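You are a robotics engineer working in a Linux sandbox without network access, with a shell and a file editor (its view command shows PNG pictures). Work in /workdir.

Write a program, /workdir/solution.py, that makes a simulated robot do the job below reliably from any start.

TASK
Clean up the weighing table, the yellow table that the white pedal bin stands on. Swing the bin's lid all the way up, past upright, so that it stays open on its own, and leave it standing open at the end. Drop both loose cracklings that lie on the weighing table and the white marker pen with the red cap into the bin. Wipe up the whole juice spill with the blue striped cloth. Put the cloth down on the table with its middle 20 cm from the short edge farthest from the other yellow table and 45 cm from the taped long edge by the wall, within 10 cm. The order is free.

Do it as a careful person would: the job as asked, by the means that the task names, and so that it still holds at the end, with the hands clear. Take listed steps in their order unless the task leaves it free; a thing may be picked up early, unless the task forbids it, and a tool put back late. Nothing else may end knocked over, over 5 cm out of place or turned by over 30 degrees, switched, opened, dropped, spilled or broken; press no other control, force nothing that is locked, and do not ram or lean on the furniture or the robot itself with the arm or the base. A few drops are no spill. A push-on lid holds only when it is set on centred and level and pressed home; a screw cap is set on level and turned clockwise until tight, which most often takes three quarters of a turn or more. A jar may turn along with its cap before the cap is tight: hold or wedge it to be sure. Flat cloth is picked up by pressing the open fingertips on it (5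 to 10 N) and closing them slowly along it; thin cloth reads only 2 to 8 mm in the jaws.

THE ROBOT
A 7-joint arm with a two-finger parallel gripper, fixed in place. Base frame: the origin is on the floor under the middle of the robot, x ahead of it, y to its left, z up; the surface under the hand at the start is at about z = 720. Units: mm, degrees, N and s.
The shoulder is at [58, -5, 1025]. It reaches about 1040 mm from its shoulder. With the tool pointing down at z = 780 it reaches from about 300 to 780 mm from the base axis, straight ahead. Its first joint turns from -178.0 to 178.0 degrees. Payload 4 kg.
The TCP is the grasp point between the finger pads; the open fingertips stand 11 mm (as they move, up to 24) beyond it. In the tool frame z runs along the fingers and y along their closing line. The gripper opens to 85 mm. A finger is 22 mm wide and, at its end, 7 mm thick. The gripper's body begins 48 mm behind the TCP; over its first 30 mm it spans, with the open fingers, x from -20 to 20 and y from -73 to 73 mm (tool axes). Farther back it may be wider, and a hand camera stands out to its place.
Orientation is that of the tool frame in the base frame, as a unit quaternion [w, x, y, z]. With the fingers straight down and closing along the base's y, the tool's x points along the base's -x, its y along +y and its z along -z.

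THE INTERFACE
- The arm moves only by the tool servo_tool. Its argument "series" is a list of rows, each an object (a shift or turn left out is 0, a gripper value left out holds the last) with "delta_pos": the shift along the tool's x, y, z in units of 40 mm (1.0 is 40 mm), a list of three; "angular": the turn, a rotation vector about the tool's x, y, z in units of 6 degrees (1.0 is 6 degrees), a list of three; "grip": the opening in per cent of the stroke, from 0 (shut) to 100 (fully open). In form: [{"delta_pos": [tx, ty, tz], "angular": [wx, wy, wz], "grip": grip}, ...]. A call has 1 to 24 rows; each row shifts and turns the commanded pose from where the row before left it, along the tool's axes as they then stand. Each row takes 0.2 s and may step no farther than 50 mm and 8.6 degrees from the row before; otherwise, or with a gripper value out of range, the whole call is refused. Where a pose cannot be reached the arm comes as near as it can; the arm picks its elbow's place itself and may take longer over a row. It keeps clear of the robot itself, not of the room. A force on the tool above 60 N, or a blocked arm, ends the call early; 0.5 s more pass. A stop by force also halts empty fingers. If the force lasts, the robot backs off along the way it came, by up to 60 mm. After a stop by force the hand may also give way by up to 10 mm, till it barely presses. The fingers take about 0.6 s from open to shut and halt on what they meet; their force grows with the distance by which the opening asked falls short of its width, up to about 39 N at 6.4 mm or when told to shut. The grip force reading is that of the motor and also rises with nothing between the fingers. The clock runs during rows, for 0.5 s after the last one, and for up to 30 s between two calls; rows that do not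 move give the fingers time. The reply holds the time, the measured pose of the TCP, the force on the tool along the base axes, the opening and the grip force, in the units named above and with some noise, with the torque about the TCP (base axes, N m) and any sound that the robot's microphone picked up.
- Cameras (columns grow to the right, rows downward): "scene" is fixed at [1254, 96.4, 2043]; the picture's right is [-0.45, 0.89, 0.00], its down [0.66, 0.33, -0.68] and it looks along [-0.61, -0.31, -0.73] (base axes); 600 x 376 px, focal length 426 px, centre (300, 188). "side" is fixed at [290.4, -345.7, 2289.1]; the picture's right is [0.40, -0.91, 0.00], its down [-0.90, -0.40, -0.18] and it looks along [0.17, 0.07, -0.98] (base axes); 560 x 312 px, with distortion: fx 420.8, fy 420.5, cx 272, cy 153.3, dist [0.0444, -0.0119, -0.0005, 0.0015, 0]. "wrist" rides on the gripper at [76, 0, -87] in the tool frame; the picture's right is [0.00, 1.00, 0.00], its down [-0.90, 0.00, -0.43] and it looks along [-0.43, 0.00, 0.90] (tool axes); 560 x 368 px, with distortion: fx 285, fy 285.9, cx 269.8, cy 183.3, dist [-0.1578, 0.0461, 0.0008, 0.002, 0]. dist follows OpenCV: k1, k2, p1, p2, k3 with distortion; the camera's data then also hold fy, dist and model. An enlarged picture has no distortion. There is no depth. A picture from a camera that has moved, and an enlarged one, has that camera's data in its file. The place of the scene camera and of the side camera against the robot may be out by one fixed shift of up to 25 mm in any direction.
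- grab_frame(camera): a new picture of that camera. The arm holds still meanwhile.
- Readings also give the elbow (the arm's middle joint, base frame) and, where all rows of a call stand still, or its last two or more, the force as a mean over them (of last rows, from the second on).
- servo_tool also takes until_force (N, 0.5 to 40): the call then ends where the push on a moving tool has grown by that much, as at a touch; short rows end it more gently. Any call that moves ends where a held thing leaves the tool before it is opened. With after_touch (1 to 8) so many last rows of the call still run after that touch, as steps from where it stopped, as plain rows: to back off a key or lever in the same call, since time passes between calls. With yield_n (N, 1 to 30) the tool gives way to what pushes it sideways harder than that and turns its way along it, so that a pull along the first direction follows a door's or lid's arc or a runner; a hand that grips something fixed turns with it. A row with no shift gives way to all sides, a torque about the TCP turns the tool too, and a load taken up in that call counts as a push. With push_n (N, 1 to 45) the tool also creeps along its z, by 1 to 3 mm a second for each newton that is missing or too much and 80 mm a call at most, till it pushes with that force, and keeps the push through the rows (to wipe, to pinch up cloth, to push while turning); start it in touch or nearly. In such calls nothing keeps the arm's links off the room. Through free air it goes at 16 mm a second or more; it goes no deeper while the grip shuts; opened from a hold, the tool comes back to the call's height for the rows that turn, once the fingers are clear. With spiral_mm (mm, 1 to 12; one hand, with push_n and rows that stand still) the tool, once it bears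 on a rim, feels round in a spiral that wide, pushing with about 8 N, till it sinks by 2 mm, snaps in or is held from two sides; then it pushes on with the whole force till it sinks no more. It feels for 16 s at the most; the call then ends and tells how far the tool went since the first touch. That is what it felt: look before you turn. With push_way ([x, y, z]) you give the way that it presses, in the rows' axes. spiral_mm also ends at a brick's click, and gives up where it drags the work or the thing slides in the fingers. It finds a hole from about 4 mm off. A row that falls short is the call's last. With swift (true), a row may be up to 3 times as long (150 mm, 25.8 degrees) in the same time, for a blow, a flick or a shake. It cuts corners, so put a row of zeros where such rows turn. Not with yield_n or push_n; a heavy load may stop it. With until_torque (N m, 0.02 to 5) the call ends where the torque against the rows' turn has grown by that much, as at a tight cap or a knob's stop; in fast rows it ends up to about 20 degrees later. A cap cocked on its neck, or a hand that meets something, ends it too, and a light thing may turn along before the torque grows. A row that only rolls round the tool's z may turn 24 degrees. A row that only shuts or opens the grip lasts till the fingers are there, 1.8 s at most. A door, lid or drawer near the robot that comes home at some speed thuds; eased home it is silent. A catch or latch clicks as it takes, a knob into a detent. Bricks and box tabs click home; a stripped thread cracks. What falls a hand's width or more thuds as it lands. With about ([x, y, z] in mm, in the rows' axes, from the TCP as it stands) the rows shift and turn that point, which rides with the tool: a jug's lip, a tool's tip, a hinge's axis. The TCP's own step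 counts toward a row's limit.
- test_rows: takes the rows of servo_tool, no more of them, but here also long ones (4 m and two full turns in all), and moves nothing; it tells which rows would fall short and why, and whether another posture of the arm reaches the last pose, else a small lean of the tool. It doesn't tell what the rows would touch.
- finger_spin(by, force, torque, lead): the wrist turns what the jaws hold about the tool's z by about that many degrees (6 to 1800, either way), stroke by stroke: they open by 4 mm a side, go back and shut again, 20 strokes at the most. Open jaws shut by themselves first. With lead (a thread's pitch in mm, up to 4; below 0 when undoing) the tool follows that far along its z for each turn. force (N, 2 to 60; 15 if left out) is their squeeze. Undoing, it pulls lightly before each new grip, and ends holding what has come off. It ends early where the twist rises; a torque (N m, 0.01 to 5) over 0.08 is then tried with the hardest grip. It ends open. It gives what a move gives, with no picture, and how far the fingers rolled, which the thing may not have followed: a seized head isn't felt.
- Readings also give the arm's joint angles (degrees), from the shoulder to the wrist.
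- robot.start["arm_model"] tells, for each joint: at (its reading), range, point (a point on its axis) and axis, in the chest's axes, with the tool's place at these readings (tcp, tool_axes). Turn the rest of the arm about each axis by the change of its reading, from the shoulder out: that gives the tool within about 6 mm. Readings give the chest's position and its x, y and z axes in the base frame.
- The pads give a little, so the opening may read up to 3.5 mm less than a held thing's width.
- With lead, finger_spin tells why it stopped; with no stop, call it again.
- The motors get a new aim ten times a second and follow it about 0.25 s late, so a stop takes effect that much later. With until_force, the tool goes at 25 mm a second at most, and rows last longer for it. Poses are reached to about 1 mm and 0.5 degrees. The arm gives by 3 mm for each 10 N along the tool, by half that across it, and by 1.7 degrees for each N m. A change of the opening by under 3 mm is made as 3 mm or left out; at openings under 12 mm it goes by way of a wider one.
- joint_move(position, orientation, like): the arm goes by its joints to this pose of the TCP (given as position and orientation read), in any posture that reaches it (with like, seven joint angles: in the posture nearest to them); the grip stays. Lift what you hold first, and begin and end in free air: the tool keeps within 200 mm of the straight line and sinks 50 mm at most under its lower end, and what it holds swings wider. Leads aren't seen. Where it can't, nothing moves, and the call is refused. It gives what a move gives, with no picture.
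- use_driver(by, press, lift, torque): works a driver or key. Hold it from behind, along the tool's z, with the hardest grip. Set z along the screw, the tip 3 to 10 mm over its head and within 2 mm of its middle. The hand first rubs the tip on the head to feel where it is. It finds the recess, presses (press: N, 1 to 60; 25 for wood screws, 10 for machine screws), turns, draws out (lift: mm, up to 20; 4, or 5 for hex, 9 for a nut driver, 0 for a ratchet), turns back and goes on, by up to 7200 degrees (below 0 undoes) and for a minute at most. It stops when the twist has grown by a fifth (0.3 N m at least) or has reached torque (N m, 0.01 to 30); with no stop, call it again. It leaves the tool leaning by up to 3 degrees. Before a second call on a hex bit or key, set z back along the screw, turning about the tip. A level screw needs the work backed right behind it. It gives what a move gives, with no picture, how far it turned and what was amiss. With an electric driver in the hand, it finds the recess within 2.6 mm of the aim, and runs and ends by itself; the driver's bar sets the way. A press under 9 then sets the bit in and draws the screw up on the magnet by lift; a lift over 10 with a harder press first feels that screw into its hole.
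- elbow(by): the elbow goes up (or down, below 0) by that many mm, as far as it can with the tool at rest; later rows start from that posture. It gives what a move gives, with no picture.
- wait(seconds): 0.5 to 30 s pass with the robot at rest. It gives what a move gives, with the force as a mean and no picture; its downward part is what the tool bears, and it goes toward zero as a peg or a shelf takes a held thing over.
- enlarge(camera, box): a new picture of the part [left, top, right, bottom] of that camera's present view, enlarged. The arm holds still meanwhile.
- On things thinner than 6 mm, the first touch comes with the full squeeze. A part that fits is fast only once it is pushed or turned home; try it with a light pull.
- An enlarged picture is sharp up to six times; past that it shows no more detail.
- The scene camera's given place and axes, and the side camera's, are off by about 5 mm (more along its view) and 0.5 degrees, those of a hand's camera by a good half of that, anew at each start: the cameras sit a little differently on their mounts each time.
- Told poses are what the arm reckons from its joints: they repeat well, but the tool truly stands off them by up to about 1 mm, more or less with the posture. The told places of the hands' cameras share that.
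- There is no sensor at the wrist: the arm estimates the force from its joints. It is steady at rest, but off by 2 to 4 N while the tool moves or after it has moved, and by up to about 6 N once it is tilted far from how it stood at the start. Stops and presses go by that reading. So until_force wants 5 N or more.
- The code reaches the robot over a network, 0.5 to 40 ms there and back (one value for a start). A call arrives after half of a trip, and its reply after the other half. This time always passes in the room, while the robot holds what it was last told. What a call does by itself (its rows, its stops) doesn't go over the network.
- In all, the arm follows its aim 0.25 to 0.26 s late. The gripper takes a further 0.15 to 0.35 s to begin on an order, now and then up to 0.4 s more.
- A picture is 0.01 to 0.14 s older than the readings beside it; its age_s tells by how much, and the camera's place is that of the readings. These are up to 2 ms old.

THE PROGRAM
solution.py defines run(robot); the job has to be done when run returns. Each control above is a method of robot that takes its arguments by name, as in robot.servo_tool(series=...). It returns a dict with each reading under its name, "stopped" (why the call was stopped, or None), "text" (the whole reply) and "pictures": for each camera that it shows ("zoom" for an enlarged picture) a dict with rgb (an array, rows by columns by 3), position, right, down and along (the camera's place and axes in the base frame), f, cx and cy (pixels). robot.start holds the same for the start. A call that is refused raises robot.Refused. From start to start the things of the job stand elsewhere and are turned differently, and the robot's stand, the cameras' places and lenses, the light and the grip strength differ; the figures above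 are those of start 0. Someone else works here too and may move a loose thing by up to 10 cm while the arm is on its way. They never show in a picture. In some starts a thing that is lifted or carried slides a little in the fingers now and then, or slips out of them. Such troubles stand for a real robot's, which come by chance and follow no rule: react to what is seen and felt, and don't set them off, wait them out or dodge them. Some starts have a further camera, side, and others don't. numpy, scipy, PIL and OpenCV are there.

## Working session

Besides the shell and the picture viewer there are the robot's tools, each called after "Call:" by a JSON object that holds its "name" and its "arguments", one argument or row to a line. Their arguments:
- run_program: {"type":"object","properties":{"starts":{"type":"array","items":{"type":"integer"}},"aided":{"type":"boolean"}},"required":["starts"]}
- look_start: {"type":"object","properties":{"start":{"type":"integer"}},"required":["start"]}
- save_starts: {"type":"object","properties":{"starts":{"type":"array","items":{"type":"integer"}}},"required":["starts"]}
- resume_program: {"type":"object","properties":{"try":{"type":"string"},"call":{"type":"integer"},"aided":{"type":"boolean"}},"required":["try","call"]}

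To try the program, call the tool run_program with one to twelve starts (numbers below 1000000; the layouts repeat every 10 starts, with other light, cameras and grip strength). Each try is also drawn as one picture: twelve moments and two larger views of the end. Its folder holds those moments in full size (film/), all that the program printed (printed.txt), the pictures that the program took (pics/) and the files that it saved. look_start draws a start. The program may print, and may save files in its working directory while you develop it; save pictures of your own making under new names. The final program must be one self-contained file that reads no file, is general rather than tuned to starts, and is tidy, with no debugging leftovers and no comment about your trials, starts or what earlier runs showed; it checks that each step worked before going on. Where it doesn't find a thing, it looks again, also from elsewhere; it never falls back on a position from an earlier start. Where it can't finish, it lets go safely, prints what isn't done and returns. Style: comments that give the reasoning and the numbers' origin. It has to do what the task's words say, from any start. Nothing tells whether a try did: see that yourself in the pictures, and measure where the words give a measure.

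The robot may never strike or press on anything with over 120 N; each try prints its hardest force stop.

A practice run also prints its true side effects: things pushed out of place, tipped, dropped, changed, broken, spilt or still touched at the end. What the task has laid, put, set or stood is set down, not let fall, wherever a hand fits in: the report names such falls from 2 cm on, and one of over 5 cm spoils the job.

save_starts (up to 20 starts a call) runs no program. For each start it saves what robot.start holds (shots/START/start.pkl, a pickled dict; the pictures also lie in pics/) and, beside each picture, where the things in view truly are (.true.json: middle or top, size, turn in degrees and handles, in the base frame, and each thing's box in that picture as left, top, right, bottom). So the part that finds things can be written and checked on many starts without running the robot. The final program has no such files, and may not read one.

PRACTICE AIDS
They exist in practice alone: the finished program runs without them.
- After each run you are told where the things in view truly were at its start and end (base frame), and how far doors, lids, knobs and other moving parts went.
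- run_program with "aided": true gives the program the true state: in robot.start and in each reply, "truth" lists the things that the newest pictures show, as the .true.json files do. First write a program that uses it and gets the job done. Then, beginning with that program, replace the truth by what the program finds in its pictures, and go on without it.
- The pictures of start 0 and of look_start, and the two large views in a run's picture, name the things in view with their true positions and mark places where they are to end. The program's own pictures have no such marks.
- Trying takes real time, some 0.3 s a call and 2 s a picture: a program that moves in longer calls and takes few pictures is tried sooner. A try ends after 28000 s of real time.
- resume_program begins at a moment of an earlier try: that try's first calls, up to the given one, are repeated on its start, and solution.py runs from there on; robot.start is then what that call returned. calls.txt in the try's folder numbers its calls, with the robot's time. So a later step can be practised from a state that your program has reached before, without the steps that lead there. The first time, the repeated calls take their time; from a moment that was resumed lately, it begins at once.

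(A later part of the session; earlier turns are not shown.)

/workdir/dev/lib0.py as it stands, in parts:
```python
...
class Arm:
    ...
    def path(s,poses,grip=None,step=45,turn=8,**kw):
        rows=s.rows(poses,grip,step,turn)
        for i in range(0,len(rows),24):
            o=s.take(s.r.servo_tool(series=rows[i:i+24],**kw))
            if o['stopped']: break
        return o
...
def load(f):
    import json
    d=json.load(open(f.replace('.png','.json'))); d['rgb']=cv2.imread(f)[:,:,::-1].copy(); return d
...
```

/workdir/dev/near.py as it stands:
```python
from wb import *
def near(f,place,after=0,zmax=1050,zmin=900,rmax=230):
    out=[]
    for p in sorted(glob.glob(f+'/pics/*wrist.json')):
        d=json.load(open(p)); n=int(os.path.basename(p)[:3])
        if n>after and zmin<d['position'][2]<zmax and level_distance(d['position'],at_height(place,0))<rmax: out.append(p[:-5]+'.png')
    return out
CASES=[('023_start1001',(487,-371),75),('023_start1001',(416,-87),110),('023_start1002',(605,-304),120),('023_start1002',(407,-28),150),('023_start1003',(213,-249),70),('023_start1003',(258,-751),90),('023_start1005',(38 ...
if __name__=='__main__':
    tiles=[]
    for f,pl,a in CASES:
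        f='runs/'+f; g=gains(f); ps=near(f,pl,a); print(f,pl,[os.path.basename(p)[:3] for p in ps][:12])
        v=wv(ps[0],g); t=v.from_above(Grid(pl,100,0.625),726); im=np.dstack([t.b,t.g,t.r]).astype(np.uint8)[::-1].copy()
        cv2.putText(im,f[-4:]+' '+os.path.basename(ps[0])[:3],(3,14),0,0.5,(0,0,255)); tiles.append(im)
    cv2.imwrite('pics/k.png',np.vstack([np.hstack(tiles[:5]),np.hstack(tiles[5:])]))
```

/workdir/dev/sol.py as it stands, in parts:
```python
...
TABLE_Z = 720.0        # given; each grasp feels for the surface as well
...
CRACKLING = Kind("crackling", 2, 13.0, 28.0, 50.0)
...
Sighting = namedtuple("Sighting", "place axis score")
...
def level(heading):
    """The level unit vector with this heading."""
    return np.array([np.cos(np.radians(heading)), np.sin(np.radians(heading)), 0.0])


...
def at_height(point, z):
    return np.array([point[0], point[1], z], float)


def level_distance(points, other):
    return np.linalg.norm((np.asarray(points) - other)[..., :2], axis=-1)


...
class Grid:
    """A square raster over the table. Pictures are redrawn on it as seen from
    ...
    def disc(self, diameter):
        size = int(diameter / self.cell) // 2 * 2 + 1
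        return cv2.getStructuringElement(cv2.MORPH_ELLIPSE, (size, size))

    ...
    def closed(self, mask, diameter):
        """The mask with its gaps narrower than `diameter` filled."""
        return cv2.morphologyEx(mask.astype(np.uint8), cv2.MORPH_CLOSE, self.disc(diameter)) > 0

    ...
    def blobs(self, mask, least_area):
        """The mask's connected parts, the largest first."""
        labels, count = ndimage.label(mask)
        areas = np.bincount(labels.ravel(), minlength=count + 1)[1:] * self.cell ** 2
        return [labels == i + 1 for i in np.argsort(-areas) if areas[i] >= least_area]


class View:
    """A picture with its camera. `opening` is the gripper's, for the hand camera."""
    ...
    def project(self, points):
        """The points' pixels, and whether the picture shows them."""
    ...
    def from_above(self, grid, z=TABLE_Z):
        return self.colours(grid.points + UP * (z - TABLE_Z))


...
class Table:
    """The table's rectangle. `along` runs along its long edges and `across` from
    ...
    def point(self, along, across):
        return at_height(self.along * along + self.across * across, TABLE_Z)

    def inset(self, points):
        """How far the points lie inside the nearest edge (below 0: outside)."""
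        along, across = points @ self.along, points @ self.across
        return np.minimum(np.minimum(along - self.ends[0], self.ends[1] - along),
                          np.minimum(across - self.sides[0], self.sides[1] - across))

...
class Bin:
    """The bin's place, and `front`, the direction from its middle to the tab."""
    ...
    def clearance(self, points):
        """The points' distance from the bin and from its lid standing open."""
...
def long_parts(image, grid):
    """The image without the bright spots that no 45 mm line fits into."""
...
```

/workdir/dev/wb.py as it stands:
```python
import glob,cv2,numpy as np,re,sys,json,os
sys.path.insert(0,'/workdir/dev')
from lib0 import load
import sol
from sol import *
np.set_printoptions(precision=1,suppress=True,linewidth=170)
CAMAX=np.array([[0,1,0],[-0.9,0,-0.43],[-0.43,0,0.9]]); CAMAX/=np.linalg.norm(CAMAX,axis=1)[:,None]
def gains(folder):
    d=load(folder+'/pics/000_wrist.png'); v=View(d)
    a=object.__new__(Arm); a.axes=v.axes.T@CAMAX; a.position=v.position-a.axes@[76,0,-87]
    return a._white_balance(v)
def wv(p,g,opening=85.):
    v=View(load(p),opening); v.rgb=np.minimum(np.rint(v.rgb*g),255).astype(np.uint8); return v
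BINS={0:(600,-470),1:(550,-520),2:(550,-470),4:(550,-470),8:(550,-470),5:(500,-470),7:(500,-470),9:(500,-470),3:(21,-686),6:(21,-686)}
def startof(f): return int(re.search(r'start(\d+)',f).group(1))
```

View /workdir/pics/k.png

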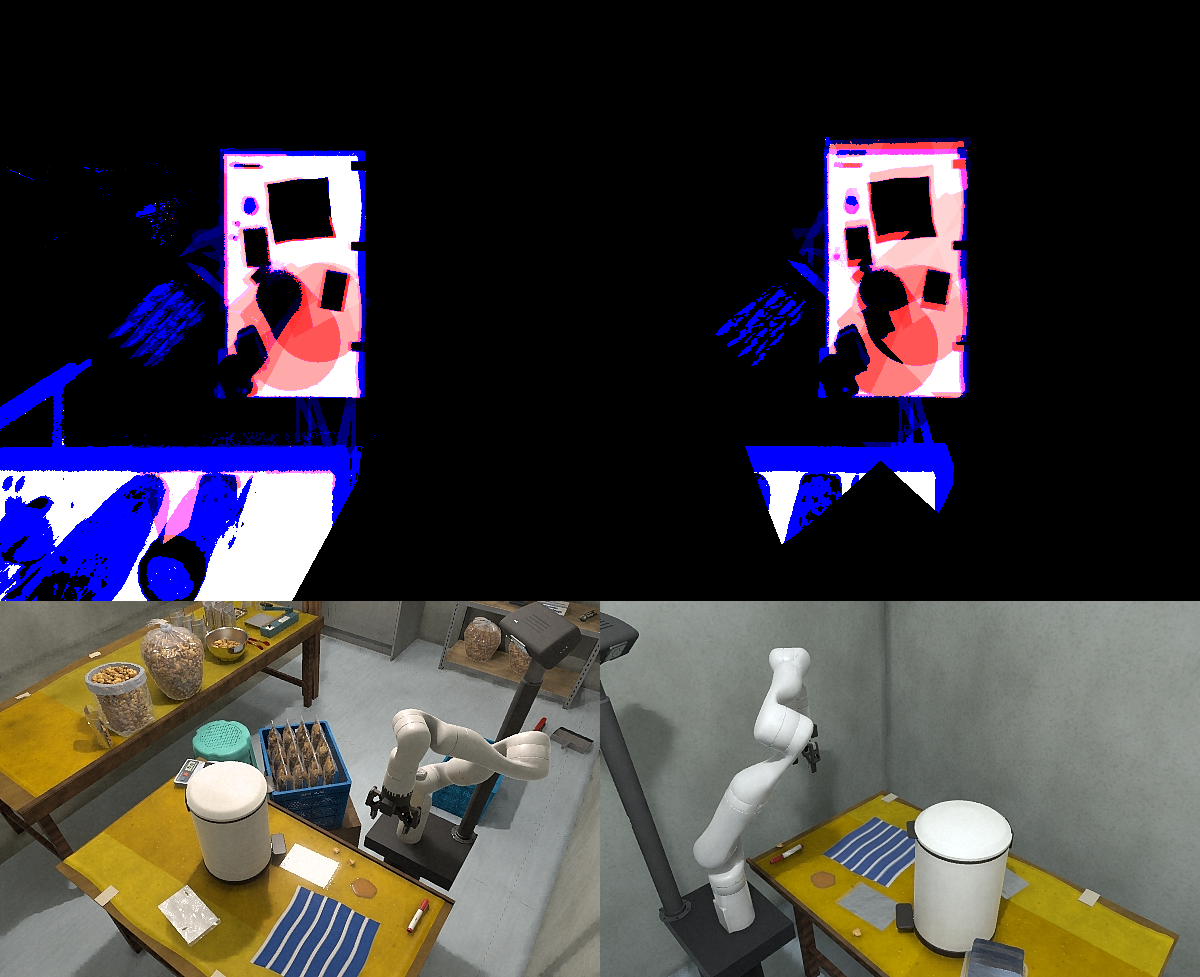

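```bash
cd /workdir && sed -i "s/(213,-249),70/(213,-249),60/; s/(362,8),62/(362,8),58/; s/; print(f,pl,\[os.path.basename(p)\[:3\] for p in ps\]\[:12\])/ or near(f,pl,a,1400,900,400); ps=sorted(ps[:5],key=lambda p:level_distance(json.load(open(p[:-4]+'.json'))['position'],at_height(pl,0)))/" dev/near.py; python3 dev/near.py; grep -E "look_closely|plan_grasp|touch_down|DROP" runs/023_start1001/trace.txt | sed -n 10,22p | cut -c1-190;  grep -E "look_closely|DROP" runs/023_start1002/trace.txt | sed -n 8,20p | cut -c1-190
```

```text
 114.8 look_closely(marker,[395.  124.4 720. ]) -> (View,[-1.  0.  0.],pts6000[388.  120.1 720. ]) | tips [395.3 125.6 884.9] w 85.3 q [  6  20 -18 115   8  46  -9] F 0
 114.8 plan_grasp(marker,View,[-1.  0.  0.],pts6000[388.  120.1 720. ]) -> (h-0,[388.  120.1 720. ]) | tips [395.3 125.6 884.9] w 85.3 q [  6  20 -18 115   8  46  -9] F 0
 120.5 touch_down(36.0) -> None | tips [388.8 119.9 720.9] w 40.0 q [ 16  39  -5 125  11  17 -30] F 0
DROP rim [ 550.2 -395.7 1157.1] [('pork c', [416.0, -87.0, 727.0]), ('pork c', [487.0, -371.0, 729.0]), ('marker', [646.0, -239.0, 730.0])]
 150.7 look_closely(crackling,[ 551.1 -371.7  720. ]) -> (View,None,pts1725[ 490.  -361.8  720. ]) | tips [ 552.8 -365.4  888.3] w 85.3 q [-30  42 -12  83  46  54  46] F 0
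 151.9 look_closely(crackling,[ 490.  -361.8  720. ]) -> (View,None,pts3179[ 486.2 -367.3  720. ]) | tips [ 487.6 -356.2  888.2] w 85.3 q [-40  31 -14 103  45  34  45] F 0
 151.9 plan_grasp(crackling,View,None,pts3179[ 486.2 -367.3  720. ]) -> (h-24,[ 488.9 -368.5  720. ]) | tips [ 487.6 -356.2  888.2] w 85.3 q [-40  31 -14 103  45  34  45] F 0
 158.3 touch_down(31.0) -> None | tips [ 488.7 -369.3  743.9] w 50.4 q [-53  47  -6 119  32 -21  -7] F 0
 162.4 look_closely(crackling,[ 488.9 -368.5  720. ]) -> (View,None,pts1930[ 488.6 -363.8  720. ]) | tips [ 486.  -361.7  888. ] w 85.3 q [-15  30  21 109  27  18 -34] F 0
 162.4 plan_grasp(crackling,View,None,pts1930[ 488.6 -363.8  720. ]) -> (h66,[ 488.6 -363.8  720. ]) | tips [ 486.  -361.7  888. ] w 85.3 q [-15  30  21 109  27  18 -34] F 0
 170.2 touch_down(31.0) -> None | tips [ 489.4 -363.3  727.3] w 50.4 q [-34  54 -10  86  43  47  62] F 0
 189.0 look_closely(marker,[ 550.2 -395.7  720. ]) -> None | tips [ 547.2 -515.4 1167.4] w 84.8 q [-47  38   0  34   0  80   0] F 0
 195.8 look_closely(marker,[ 650.5 -237.2  720. ]) -> (View,[-0.8 -0.7  0. ],pts6000[ 647.4 -239.2  720. ]) | tips [ 650.5 -237.3  882.5] w 84.8 q [-25  53  -8  52   7  76  -3] F 0
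 163.8 look_closely(crackling,[ 393.9 -114.7  720. ]) -> (View,None,pts2032[ 390.  -111.6  720. ]) | tips [ 393.5 -114.6  884. ] w 85.3 q [-38  20 -25 116  12  46 -13] F 0
DROP puddle [397.1 -21.6 768.2] [('pork c', [605.0, -304.0, 725.0]), ('pork c', [407.0, -28.0, 726.0]), ('marker', [687.0, -220.0, 729.0])]
 190.1 look_closely(marker,[ 571.3 -352.5  720. ]) -> None | tips [ 546.7 -468.  1165.6] w 85.3 q [-49  37 -16  37  12  84  -4] F 0
 198.6 look_closely(marker,[ 683.9 -222.4  720. ]) -> (View,[-0.3  1.   0. ],pts6000[ 684.9 -219.8  720. ]) | tips [ 683.1 -221.7  885.2] w 85.3 q [-27  58 -22  42  18  82  -8] F 0
 233.9 look_closely(crackling,[397.1 -21.6 720. ]) -> None | tips [396.1 -20.9 885.4] w 85.3 q [-35  21 -40 118  18  47 -19] F 0
 233.9 look_closely(crackling,[ 449.  -906.6  720. ]) -> None | tips [396.1 -20.9 885.4] w 85.3 q [-35  21 -40 118  18  47 -19] F 0
 237.3 look_closely(crackling,[ 483.1 -822.9  720. ]) -> None | tips [ 398.3 -377.2 1162.1] w 85.3 q [-68  -1 -18  98  -2  43   2] F 0
 245.3 look_closely(crackling,[ 601.7 -305.6  720. ]) -> (View,None,pts1966[ 442.  -334.2  720. ]) | tips [ 602.1 -302.3  883.6] w 85.3 q [-38  56 -38  56  43  82  65] F 0
 253.6 look_closely(crackling,[ 442.  -334.2  720. ]) -> None | tips [ 438.3 -330.3  888. ] w 85.3 q [-44  24  -4 111   4  26  42] F 0
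 266.7 look_closely(crackling,[ 605. -305.  720.]) -> None | tips [ 605.4 -301.6  885.7] w 85.3 q [-28  51 -10  56  19  76  78] F 0
 272.3 look_closely(crackling,[409.7 -32.3 720. ]) -> (View,None,pts1882[405.5 -29.8 720. ]) | tips [408.7 -32.7 883.8] w 85.3 q [ -9  18  -5 117   2  45  -2] F 0
 307.8 look_closely(crackling,[ 602.4 -303.   720. ]) -> None | tips [ 604.7 -300.6  887.2] w 85.3 q [-29  51 -12  56  20  76  77] F 0
 314.3 look_closely(crackling,[ 651.7 -489.   720. ]) -> None | tips [ 397.7 -376.1 1162. ] w 85.3 q [-34  -2  14  99   1  43  -1] F 0
```

View /workdir/pics/k.png

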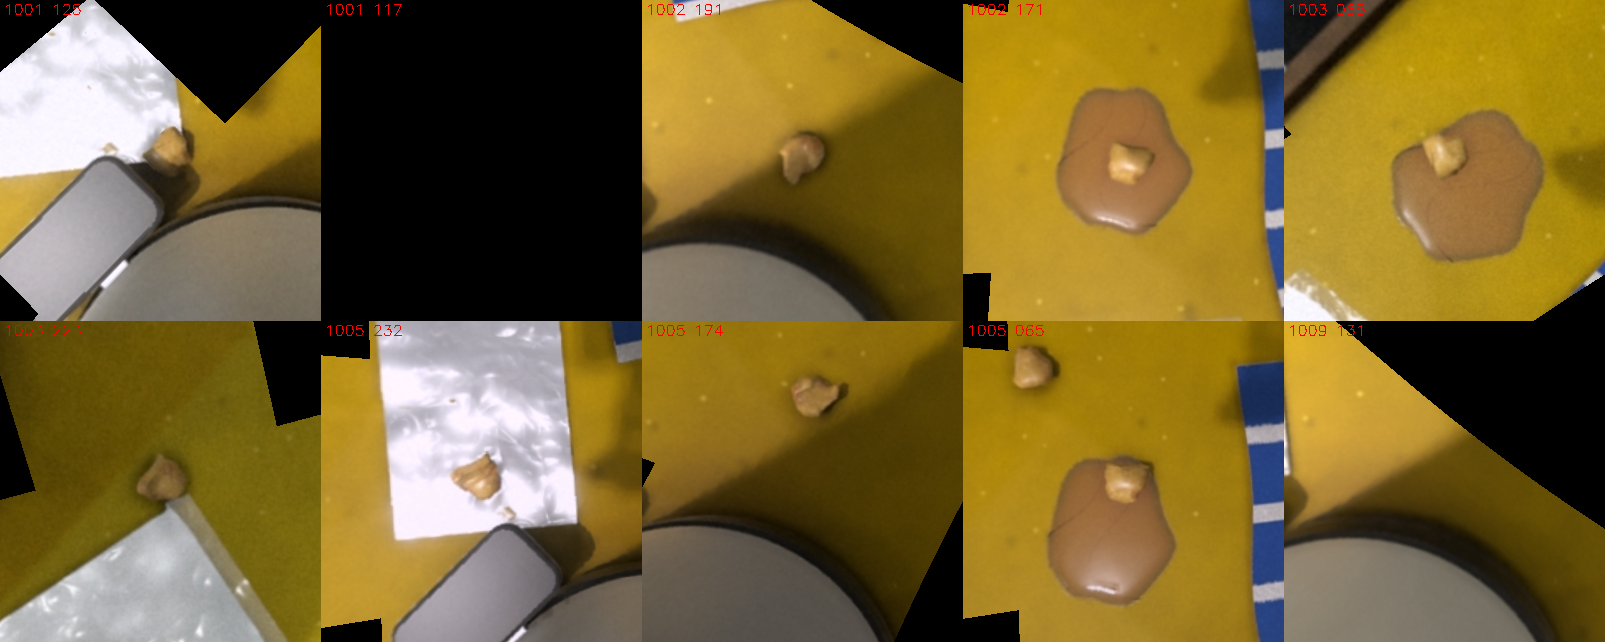

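```bash
cd /workdir && cat > dev/t16.py <<'EOF'
from near import *
import pickle
# labelled views: (file, gains, true places known to be there)
SP=[('023_start1002',(605,-304),115,999),('023_start1002',(407,-28),135,196),('023_start1003',(213,-249),60,150),('023_start1005',(362,8),62,66),('023_start1005',(387,-293),140,235),('023_start1001',(416,-87),62,999),('023_start1001',(487,-371),90,126),('023_start1003',(258,-751),95,224),('023_start1005',(560,-322),90,140),('023_start1009',(549,-326),62,130)]
data=[]
for f,pl,a,b in SP:
    f='runs/'+f; g=gains(f); pl=at_height(pl,720); res=[]
    for p in sorted(glob.glob(f+'/pics/*wrist.png')):
        n=int(os.path.basename(p)[:3])
        if not a<=n<=b: continue
        v=wv(p,g); d=np.linalg.norm(v.position-pl)
        if not v.project(Grid(pl,25,25).points)[1].all() or d<220 or d>680: continue
        if v.rgb[330:,255:285].max(-1).mean()<75 and v.rgb[300:,60:100].max(-1).mean()>75: continue
        grid=Grid(pl,210,1.) if d<400 else Grid(pl,330,1.5)
        top=v.from_above(grid,726.5); tan=cv2.GaussianBlur(top.tan,(0,0),1.2/grid.cell)
        con=cv2.morphologyEx(tan,cv2.MORPH_OPEN,grid.disc(11.))-long_parts(tan,grid)
        r='none'
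        for blob in grid.blobs(con>0.03*top.light,200.):
            pk=con[blob].max(); blob&=con>0.2*pk
            if (level_distance(grid.points[blob],pl)<6).any():
                na,wi=4*np.sqrt(np.abs(np.linalg.eigvalsh(np.cov(grid.points[blob][:,:2].T,bias=True)))); red=np.median(top.r[blob]); bl=np.median(top.b[blob])/red
                ok=na>15 and wi<min(39,1.9*na) and pk>.09*red and .25<bl<.57
                r='ok' if ok else '%.0fx%.0f p%.2f b%.2f'%(na,wi,pk/red,bl)
        res.append('%d%s:%s'%(n,'c' if d<400 else 'w',r)); data.append((p,g,pl,d))
    print(f[-4:],pl[:2],'; '.join(res[:14]))
pickle.dump(data,open('dev/hard.pkl','wb'))
EOF
python3 dev/t16.py
```

```text
1002 [ 605. -304.] 120c:14x18 p0.08 b0.39; 146w:ok; 176w:ok; 179c:14x19 p0.07 b0.40; 188w:ok; 191c:none; 193w:ok; 218c:none; 224w:ok; 227c:none; 233w:ok; 235c:14x19 p0.07 b0.41; 237w:ok; 239c:13x19 p0.06 b0.40
1002 [407. -28.] 171c:16x20 p0.09 b0.46; 193w:ok; 195c:ok
1003 [ 213. -249.] 65c:ok; 143w:none; 147w:none
1005 [362.   8.] 65c:18x20 p0.06 b0.44
1005 [ 387. -293.] 165w:none; 170w:none; 191w:none; 195w:none; 200w:ok; 202c:ok; 210c:ok; 217c:ok; 225c:ok; 232c:26x30 p0.43 b0.57
1001 [416. -87.] 65c:16x20 p0.07 b0.41; 67c:none
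1001 [ 487. -371.] 111w:none; 115c:ok; 117c:ok; 125c:ok
1003 [ 258. -751.] 132w:none; 134w:none; 136w:none; 140w:none; 145c:ok; 150w:none; 158w:none; 160w:none; 163w:none; 165w:none; 183w:none; 187w:none; 189w:none; 191w:none
1005 [ 560. -322.] 129c:ok
1009 [ 549. -326.] 72c:ok; 107c:ok
```

```bash
cd /workdir && cat > dev/mk2.py <<'EOF'
from wb import *
import pickle
CR={0:[(391,116),(374,5)],1:[(335,42),(335,-190)],2:[(306,132),(390,-109)],3:[(346,-46),(150,-229)],4:[(377,231),(306,-204)],5:[(304,79),(276,-207)],6:[(316,-232),(140,-211)],7:[(353,233),(275,-283)],8:[(470,224),(416,81)],9:[(285,-117),(275,-186)]}
tabs={}; data=[]; done=set()
for f in sorted(glob.glob('runs/01[1356]_start*')+glob.glob('runs/02[13]_start*'))[::-1]:
    s=startof(f)
    if s in done: continue
    done.add(s); g=gains(f); wr=sorted(glob.glob(f+'/pics/*wrist.png'))
    if s%10 not in tabs: tabs[s%10]=Table([wv(p,g) for p in wr[2:8]])
    pts=[at_height(c,720) for c in CR[s%10]]
    for p in wr[2:8]: data.append(('survey',p,g,pts,None))
    for pl in pts:
        for p in wr[12:]:
            v=View(load(p),85.)
            if 950<v.position[2]<1000 and level_distance(v.position,pl)<110 and v.project(pl)[1]:
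                data.append(('close',p,g,pts,pl)); break
for p,g,pl,d in pickle.load(open('dev/hard.pkl','rb')):
    data.append(('hardc' if d<400 else 'hardw',p,g,[pl]+[at_height(c,720) for c in CR[startof(p)%10]+[(605,-304),(407,-28),(213,-249),(362,8),(387,-293),(416,-87),(487,-371),(505,-382),(258,-751),(560,-322)]],pl))
pickle.dump((data,tabs),open('dev/lab.pkl','wb'))
import collections; print(collections.Counter(d[0] for d in data))
EOF
python3 dev/mk2.py; cat > dev/t17.py <<'EOF'
from wb import *
import pickle,collections
from multiprocessing import Pool
cv2.setNumThreads(1)
data,tabs=pickle.load(open('dev/lab.pkl','rb'))
exec(open('dev/newf.py').read())
def one(d):
    kind,p,g,pts,pl=d; v=wv(p,g); t=tabs[startof(p)%10]; b=Bin(at_height(BINS[startof(p)%10],720),level(90 if startof(p)%10 in (3,6) else 135))
    grid=Grid(t.point(t.ends.mean(),t.sides.mean()),750.,2.) if kind=='survey' else Grid(pl,330,1.5) if kind=='hardw' else Grid(pl,210,1.)
    out=[]
    for fn in ([newf] if len(sys.argv)<2 else [find_cracklings]):
        ss=[s for s in fn(v,grid,t) if level_distance(s.place,[58,0,0])<900 and b.clearance(s.place)>0]
        tg=[q for q in (pts if pl is None else [pl]) if v.project(Grid(q,20,20).points)[1].all()]
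        hit=[max([s.score for s in ss if level_distance(s.place,q)<20],default=0) for q in tg]
        fp=[s for s in ss if min(level_distance(s.place,q) for q in pts)>20]
    return kind,p,g,tg,hit,fp
R=Pool(2).map(one,data)
for k in ('survey','close','hardc','hardw'):
    h=np.array([x for r in R if r[0]==k for x in r[4]]); fp=np.array([s.score for r in R if r[0]==k for s in r[5]])
    print(k,'n',len(h),'miss',(h==0).sum(),'scores',np.percentile(h[h>0],[0,10,50])*10,'fp',len(fp),np.sort(fp)[::-1][:8]*10)
def tile(p,g,pl,txt):
    t=wv(p,g).from_above(Grid(pl,50,1.),726); im=np.dstack([t.b,t.g,t.r]).astype(np.uint8)[::-1].copy(); cv2.putText(im,txt,(1,9),0,0.33,(0,0,255)); return im
T=[tile(r[1],r[2],q,'M%d %s'%(startof(r[1]),r[1][-13:-10])) for r in R[::-1] for q,h in zip(r[3],r[4]) if h==0 and not (r[0]=='hardw' and q[1]==-751)][:30]
T+=[tile(p,g,s.place,'%s %.1f %d %s'%(k[0],s.score,startof(p),p[-13:-10])) for k,p,g,s in sorted([(r[0],r[1],r[2],s) for r in R for s in r[5]],key=lambda x:-x[3].score-9*(x[0] in('close','hardc')))][:30]
T+=[np.zeros_like(T[0])]*(-len(T)%15); cv2.imwrite('pics/k.png',np.vstack([np.hstack(T[i:i+15]) for i in range(0,len(T),15)]))
EOF
cat > dev/newf.py <<'EOF'
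def newf(view, grid, table):
    top = view.from_above(grid, TABLE_Z + CRACKLING.height / 2)
    def mean(image, diameter):
        disc = grid.disc(diameter).astype(np.float32)
        return cv2.filter2D(image.astype(np.float32), -1, disc / disc.sum())
    def tone(diameter):
        r, g, b = (mean(channel, diameter) + 2.0 for channel in (top.r, top.g, top.b))
        return np.dstack([np.log(r) / 0.4, g / r / 0.07, b / r / 0.15])
    inner, outer = tone(16.0), tone(6.0)
    diffs = []
    for angle in range(0, 360, 30):
        dx, dy = np.rint(level(angle)[:2] * 22.0 / grid.cell).astype(int)
        diffs.append(np.linalg.norm(inner - np.roll(outer, (dy, dx), (0, 1)), axis=-1))
    contrast = np.sort(diffs, axis=0)[:2].mean(axis=0)
    tan = top.warm & ~top.red & (top.blueness > 0.22) & (top.redness > 0.06)
    score = contrast * (mean(tan, 20.0) > 0.85) * (mean(top.shown, 44.0) > 0.9) * (table.inset(grid.points) > -10.0)
    score *= inner[..., 2] * 0.15 < 0.6
    found = []
    for blob in grid.blobs(grid.closed(score > 0.8, 8.0), 12.0):
        found.append(Sighting(np.average(grid.points[blob], axis=0, weights=score[blob]), None, float(score[blob].max())))
    return found
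EOF
time python3 dev/t17.py old; time python3 dev/t17.py
```

```text
Counter({'survey': 198, 'close': 66, 'hardw': 44, 'hardc': 35})
survey n 139 miss 0 scores [1.7 2.3 3.3] fp 4 [2.4 2.1 1.3 1.2]
close n 65 miss 0 scores [1.6 1.8 2.4] fp 1 [1.]
hardc n 35 miss 21 scores [1.2 1.4 2.9] fp 1 [1.5]
hardw n 44 miss 26 scores [1.2 1.3 2.3] fp 1 [1.1]
survey n 139 miss 2 scores [13.  14.3 18.5] fp 1097 [30.5 30.4 29.4 29.2 29.1 27.8 27.7 27.5]
close n 65 miss 0 scores [11.3 13.8 19.4] fp 165 [22.1 21.5 21.1 21.1 21.1 21.  20.6 20.4]
hardc n 35 miss 0 scores [10.  11.2 12.6] fp 50 [20.8 17.6 17.4 16.9 16.4 16.2 15.9 15.5]
hardw n 44 miss 21 scores [13.2 13.7 20.1] fp 96 [25.3 25.1 24.9 24.7 24.  23.5 21.9 20.5]
real	0m17.044s
user	0m30.799s
sys	0m1.995s

real	0m54.075s
user	1m24.473s
sys	0m5.198s
```

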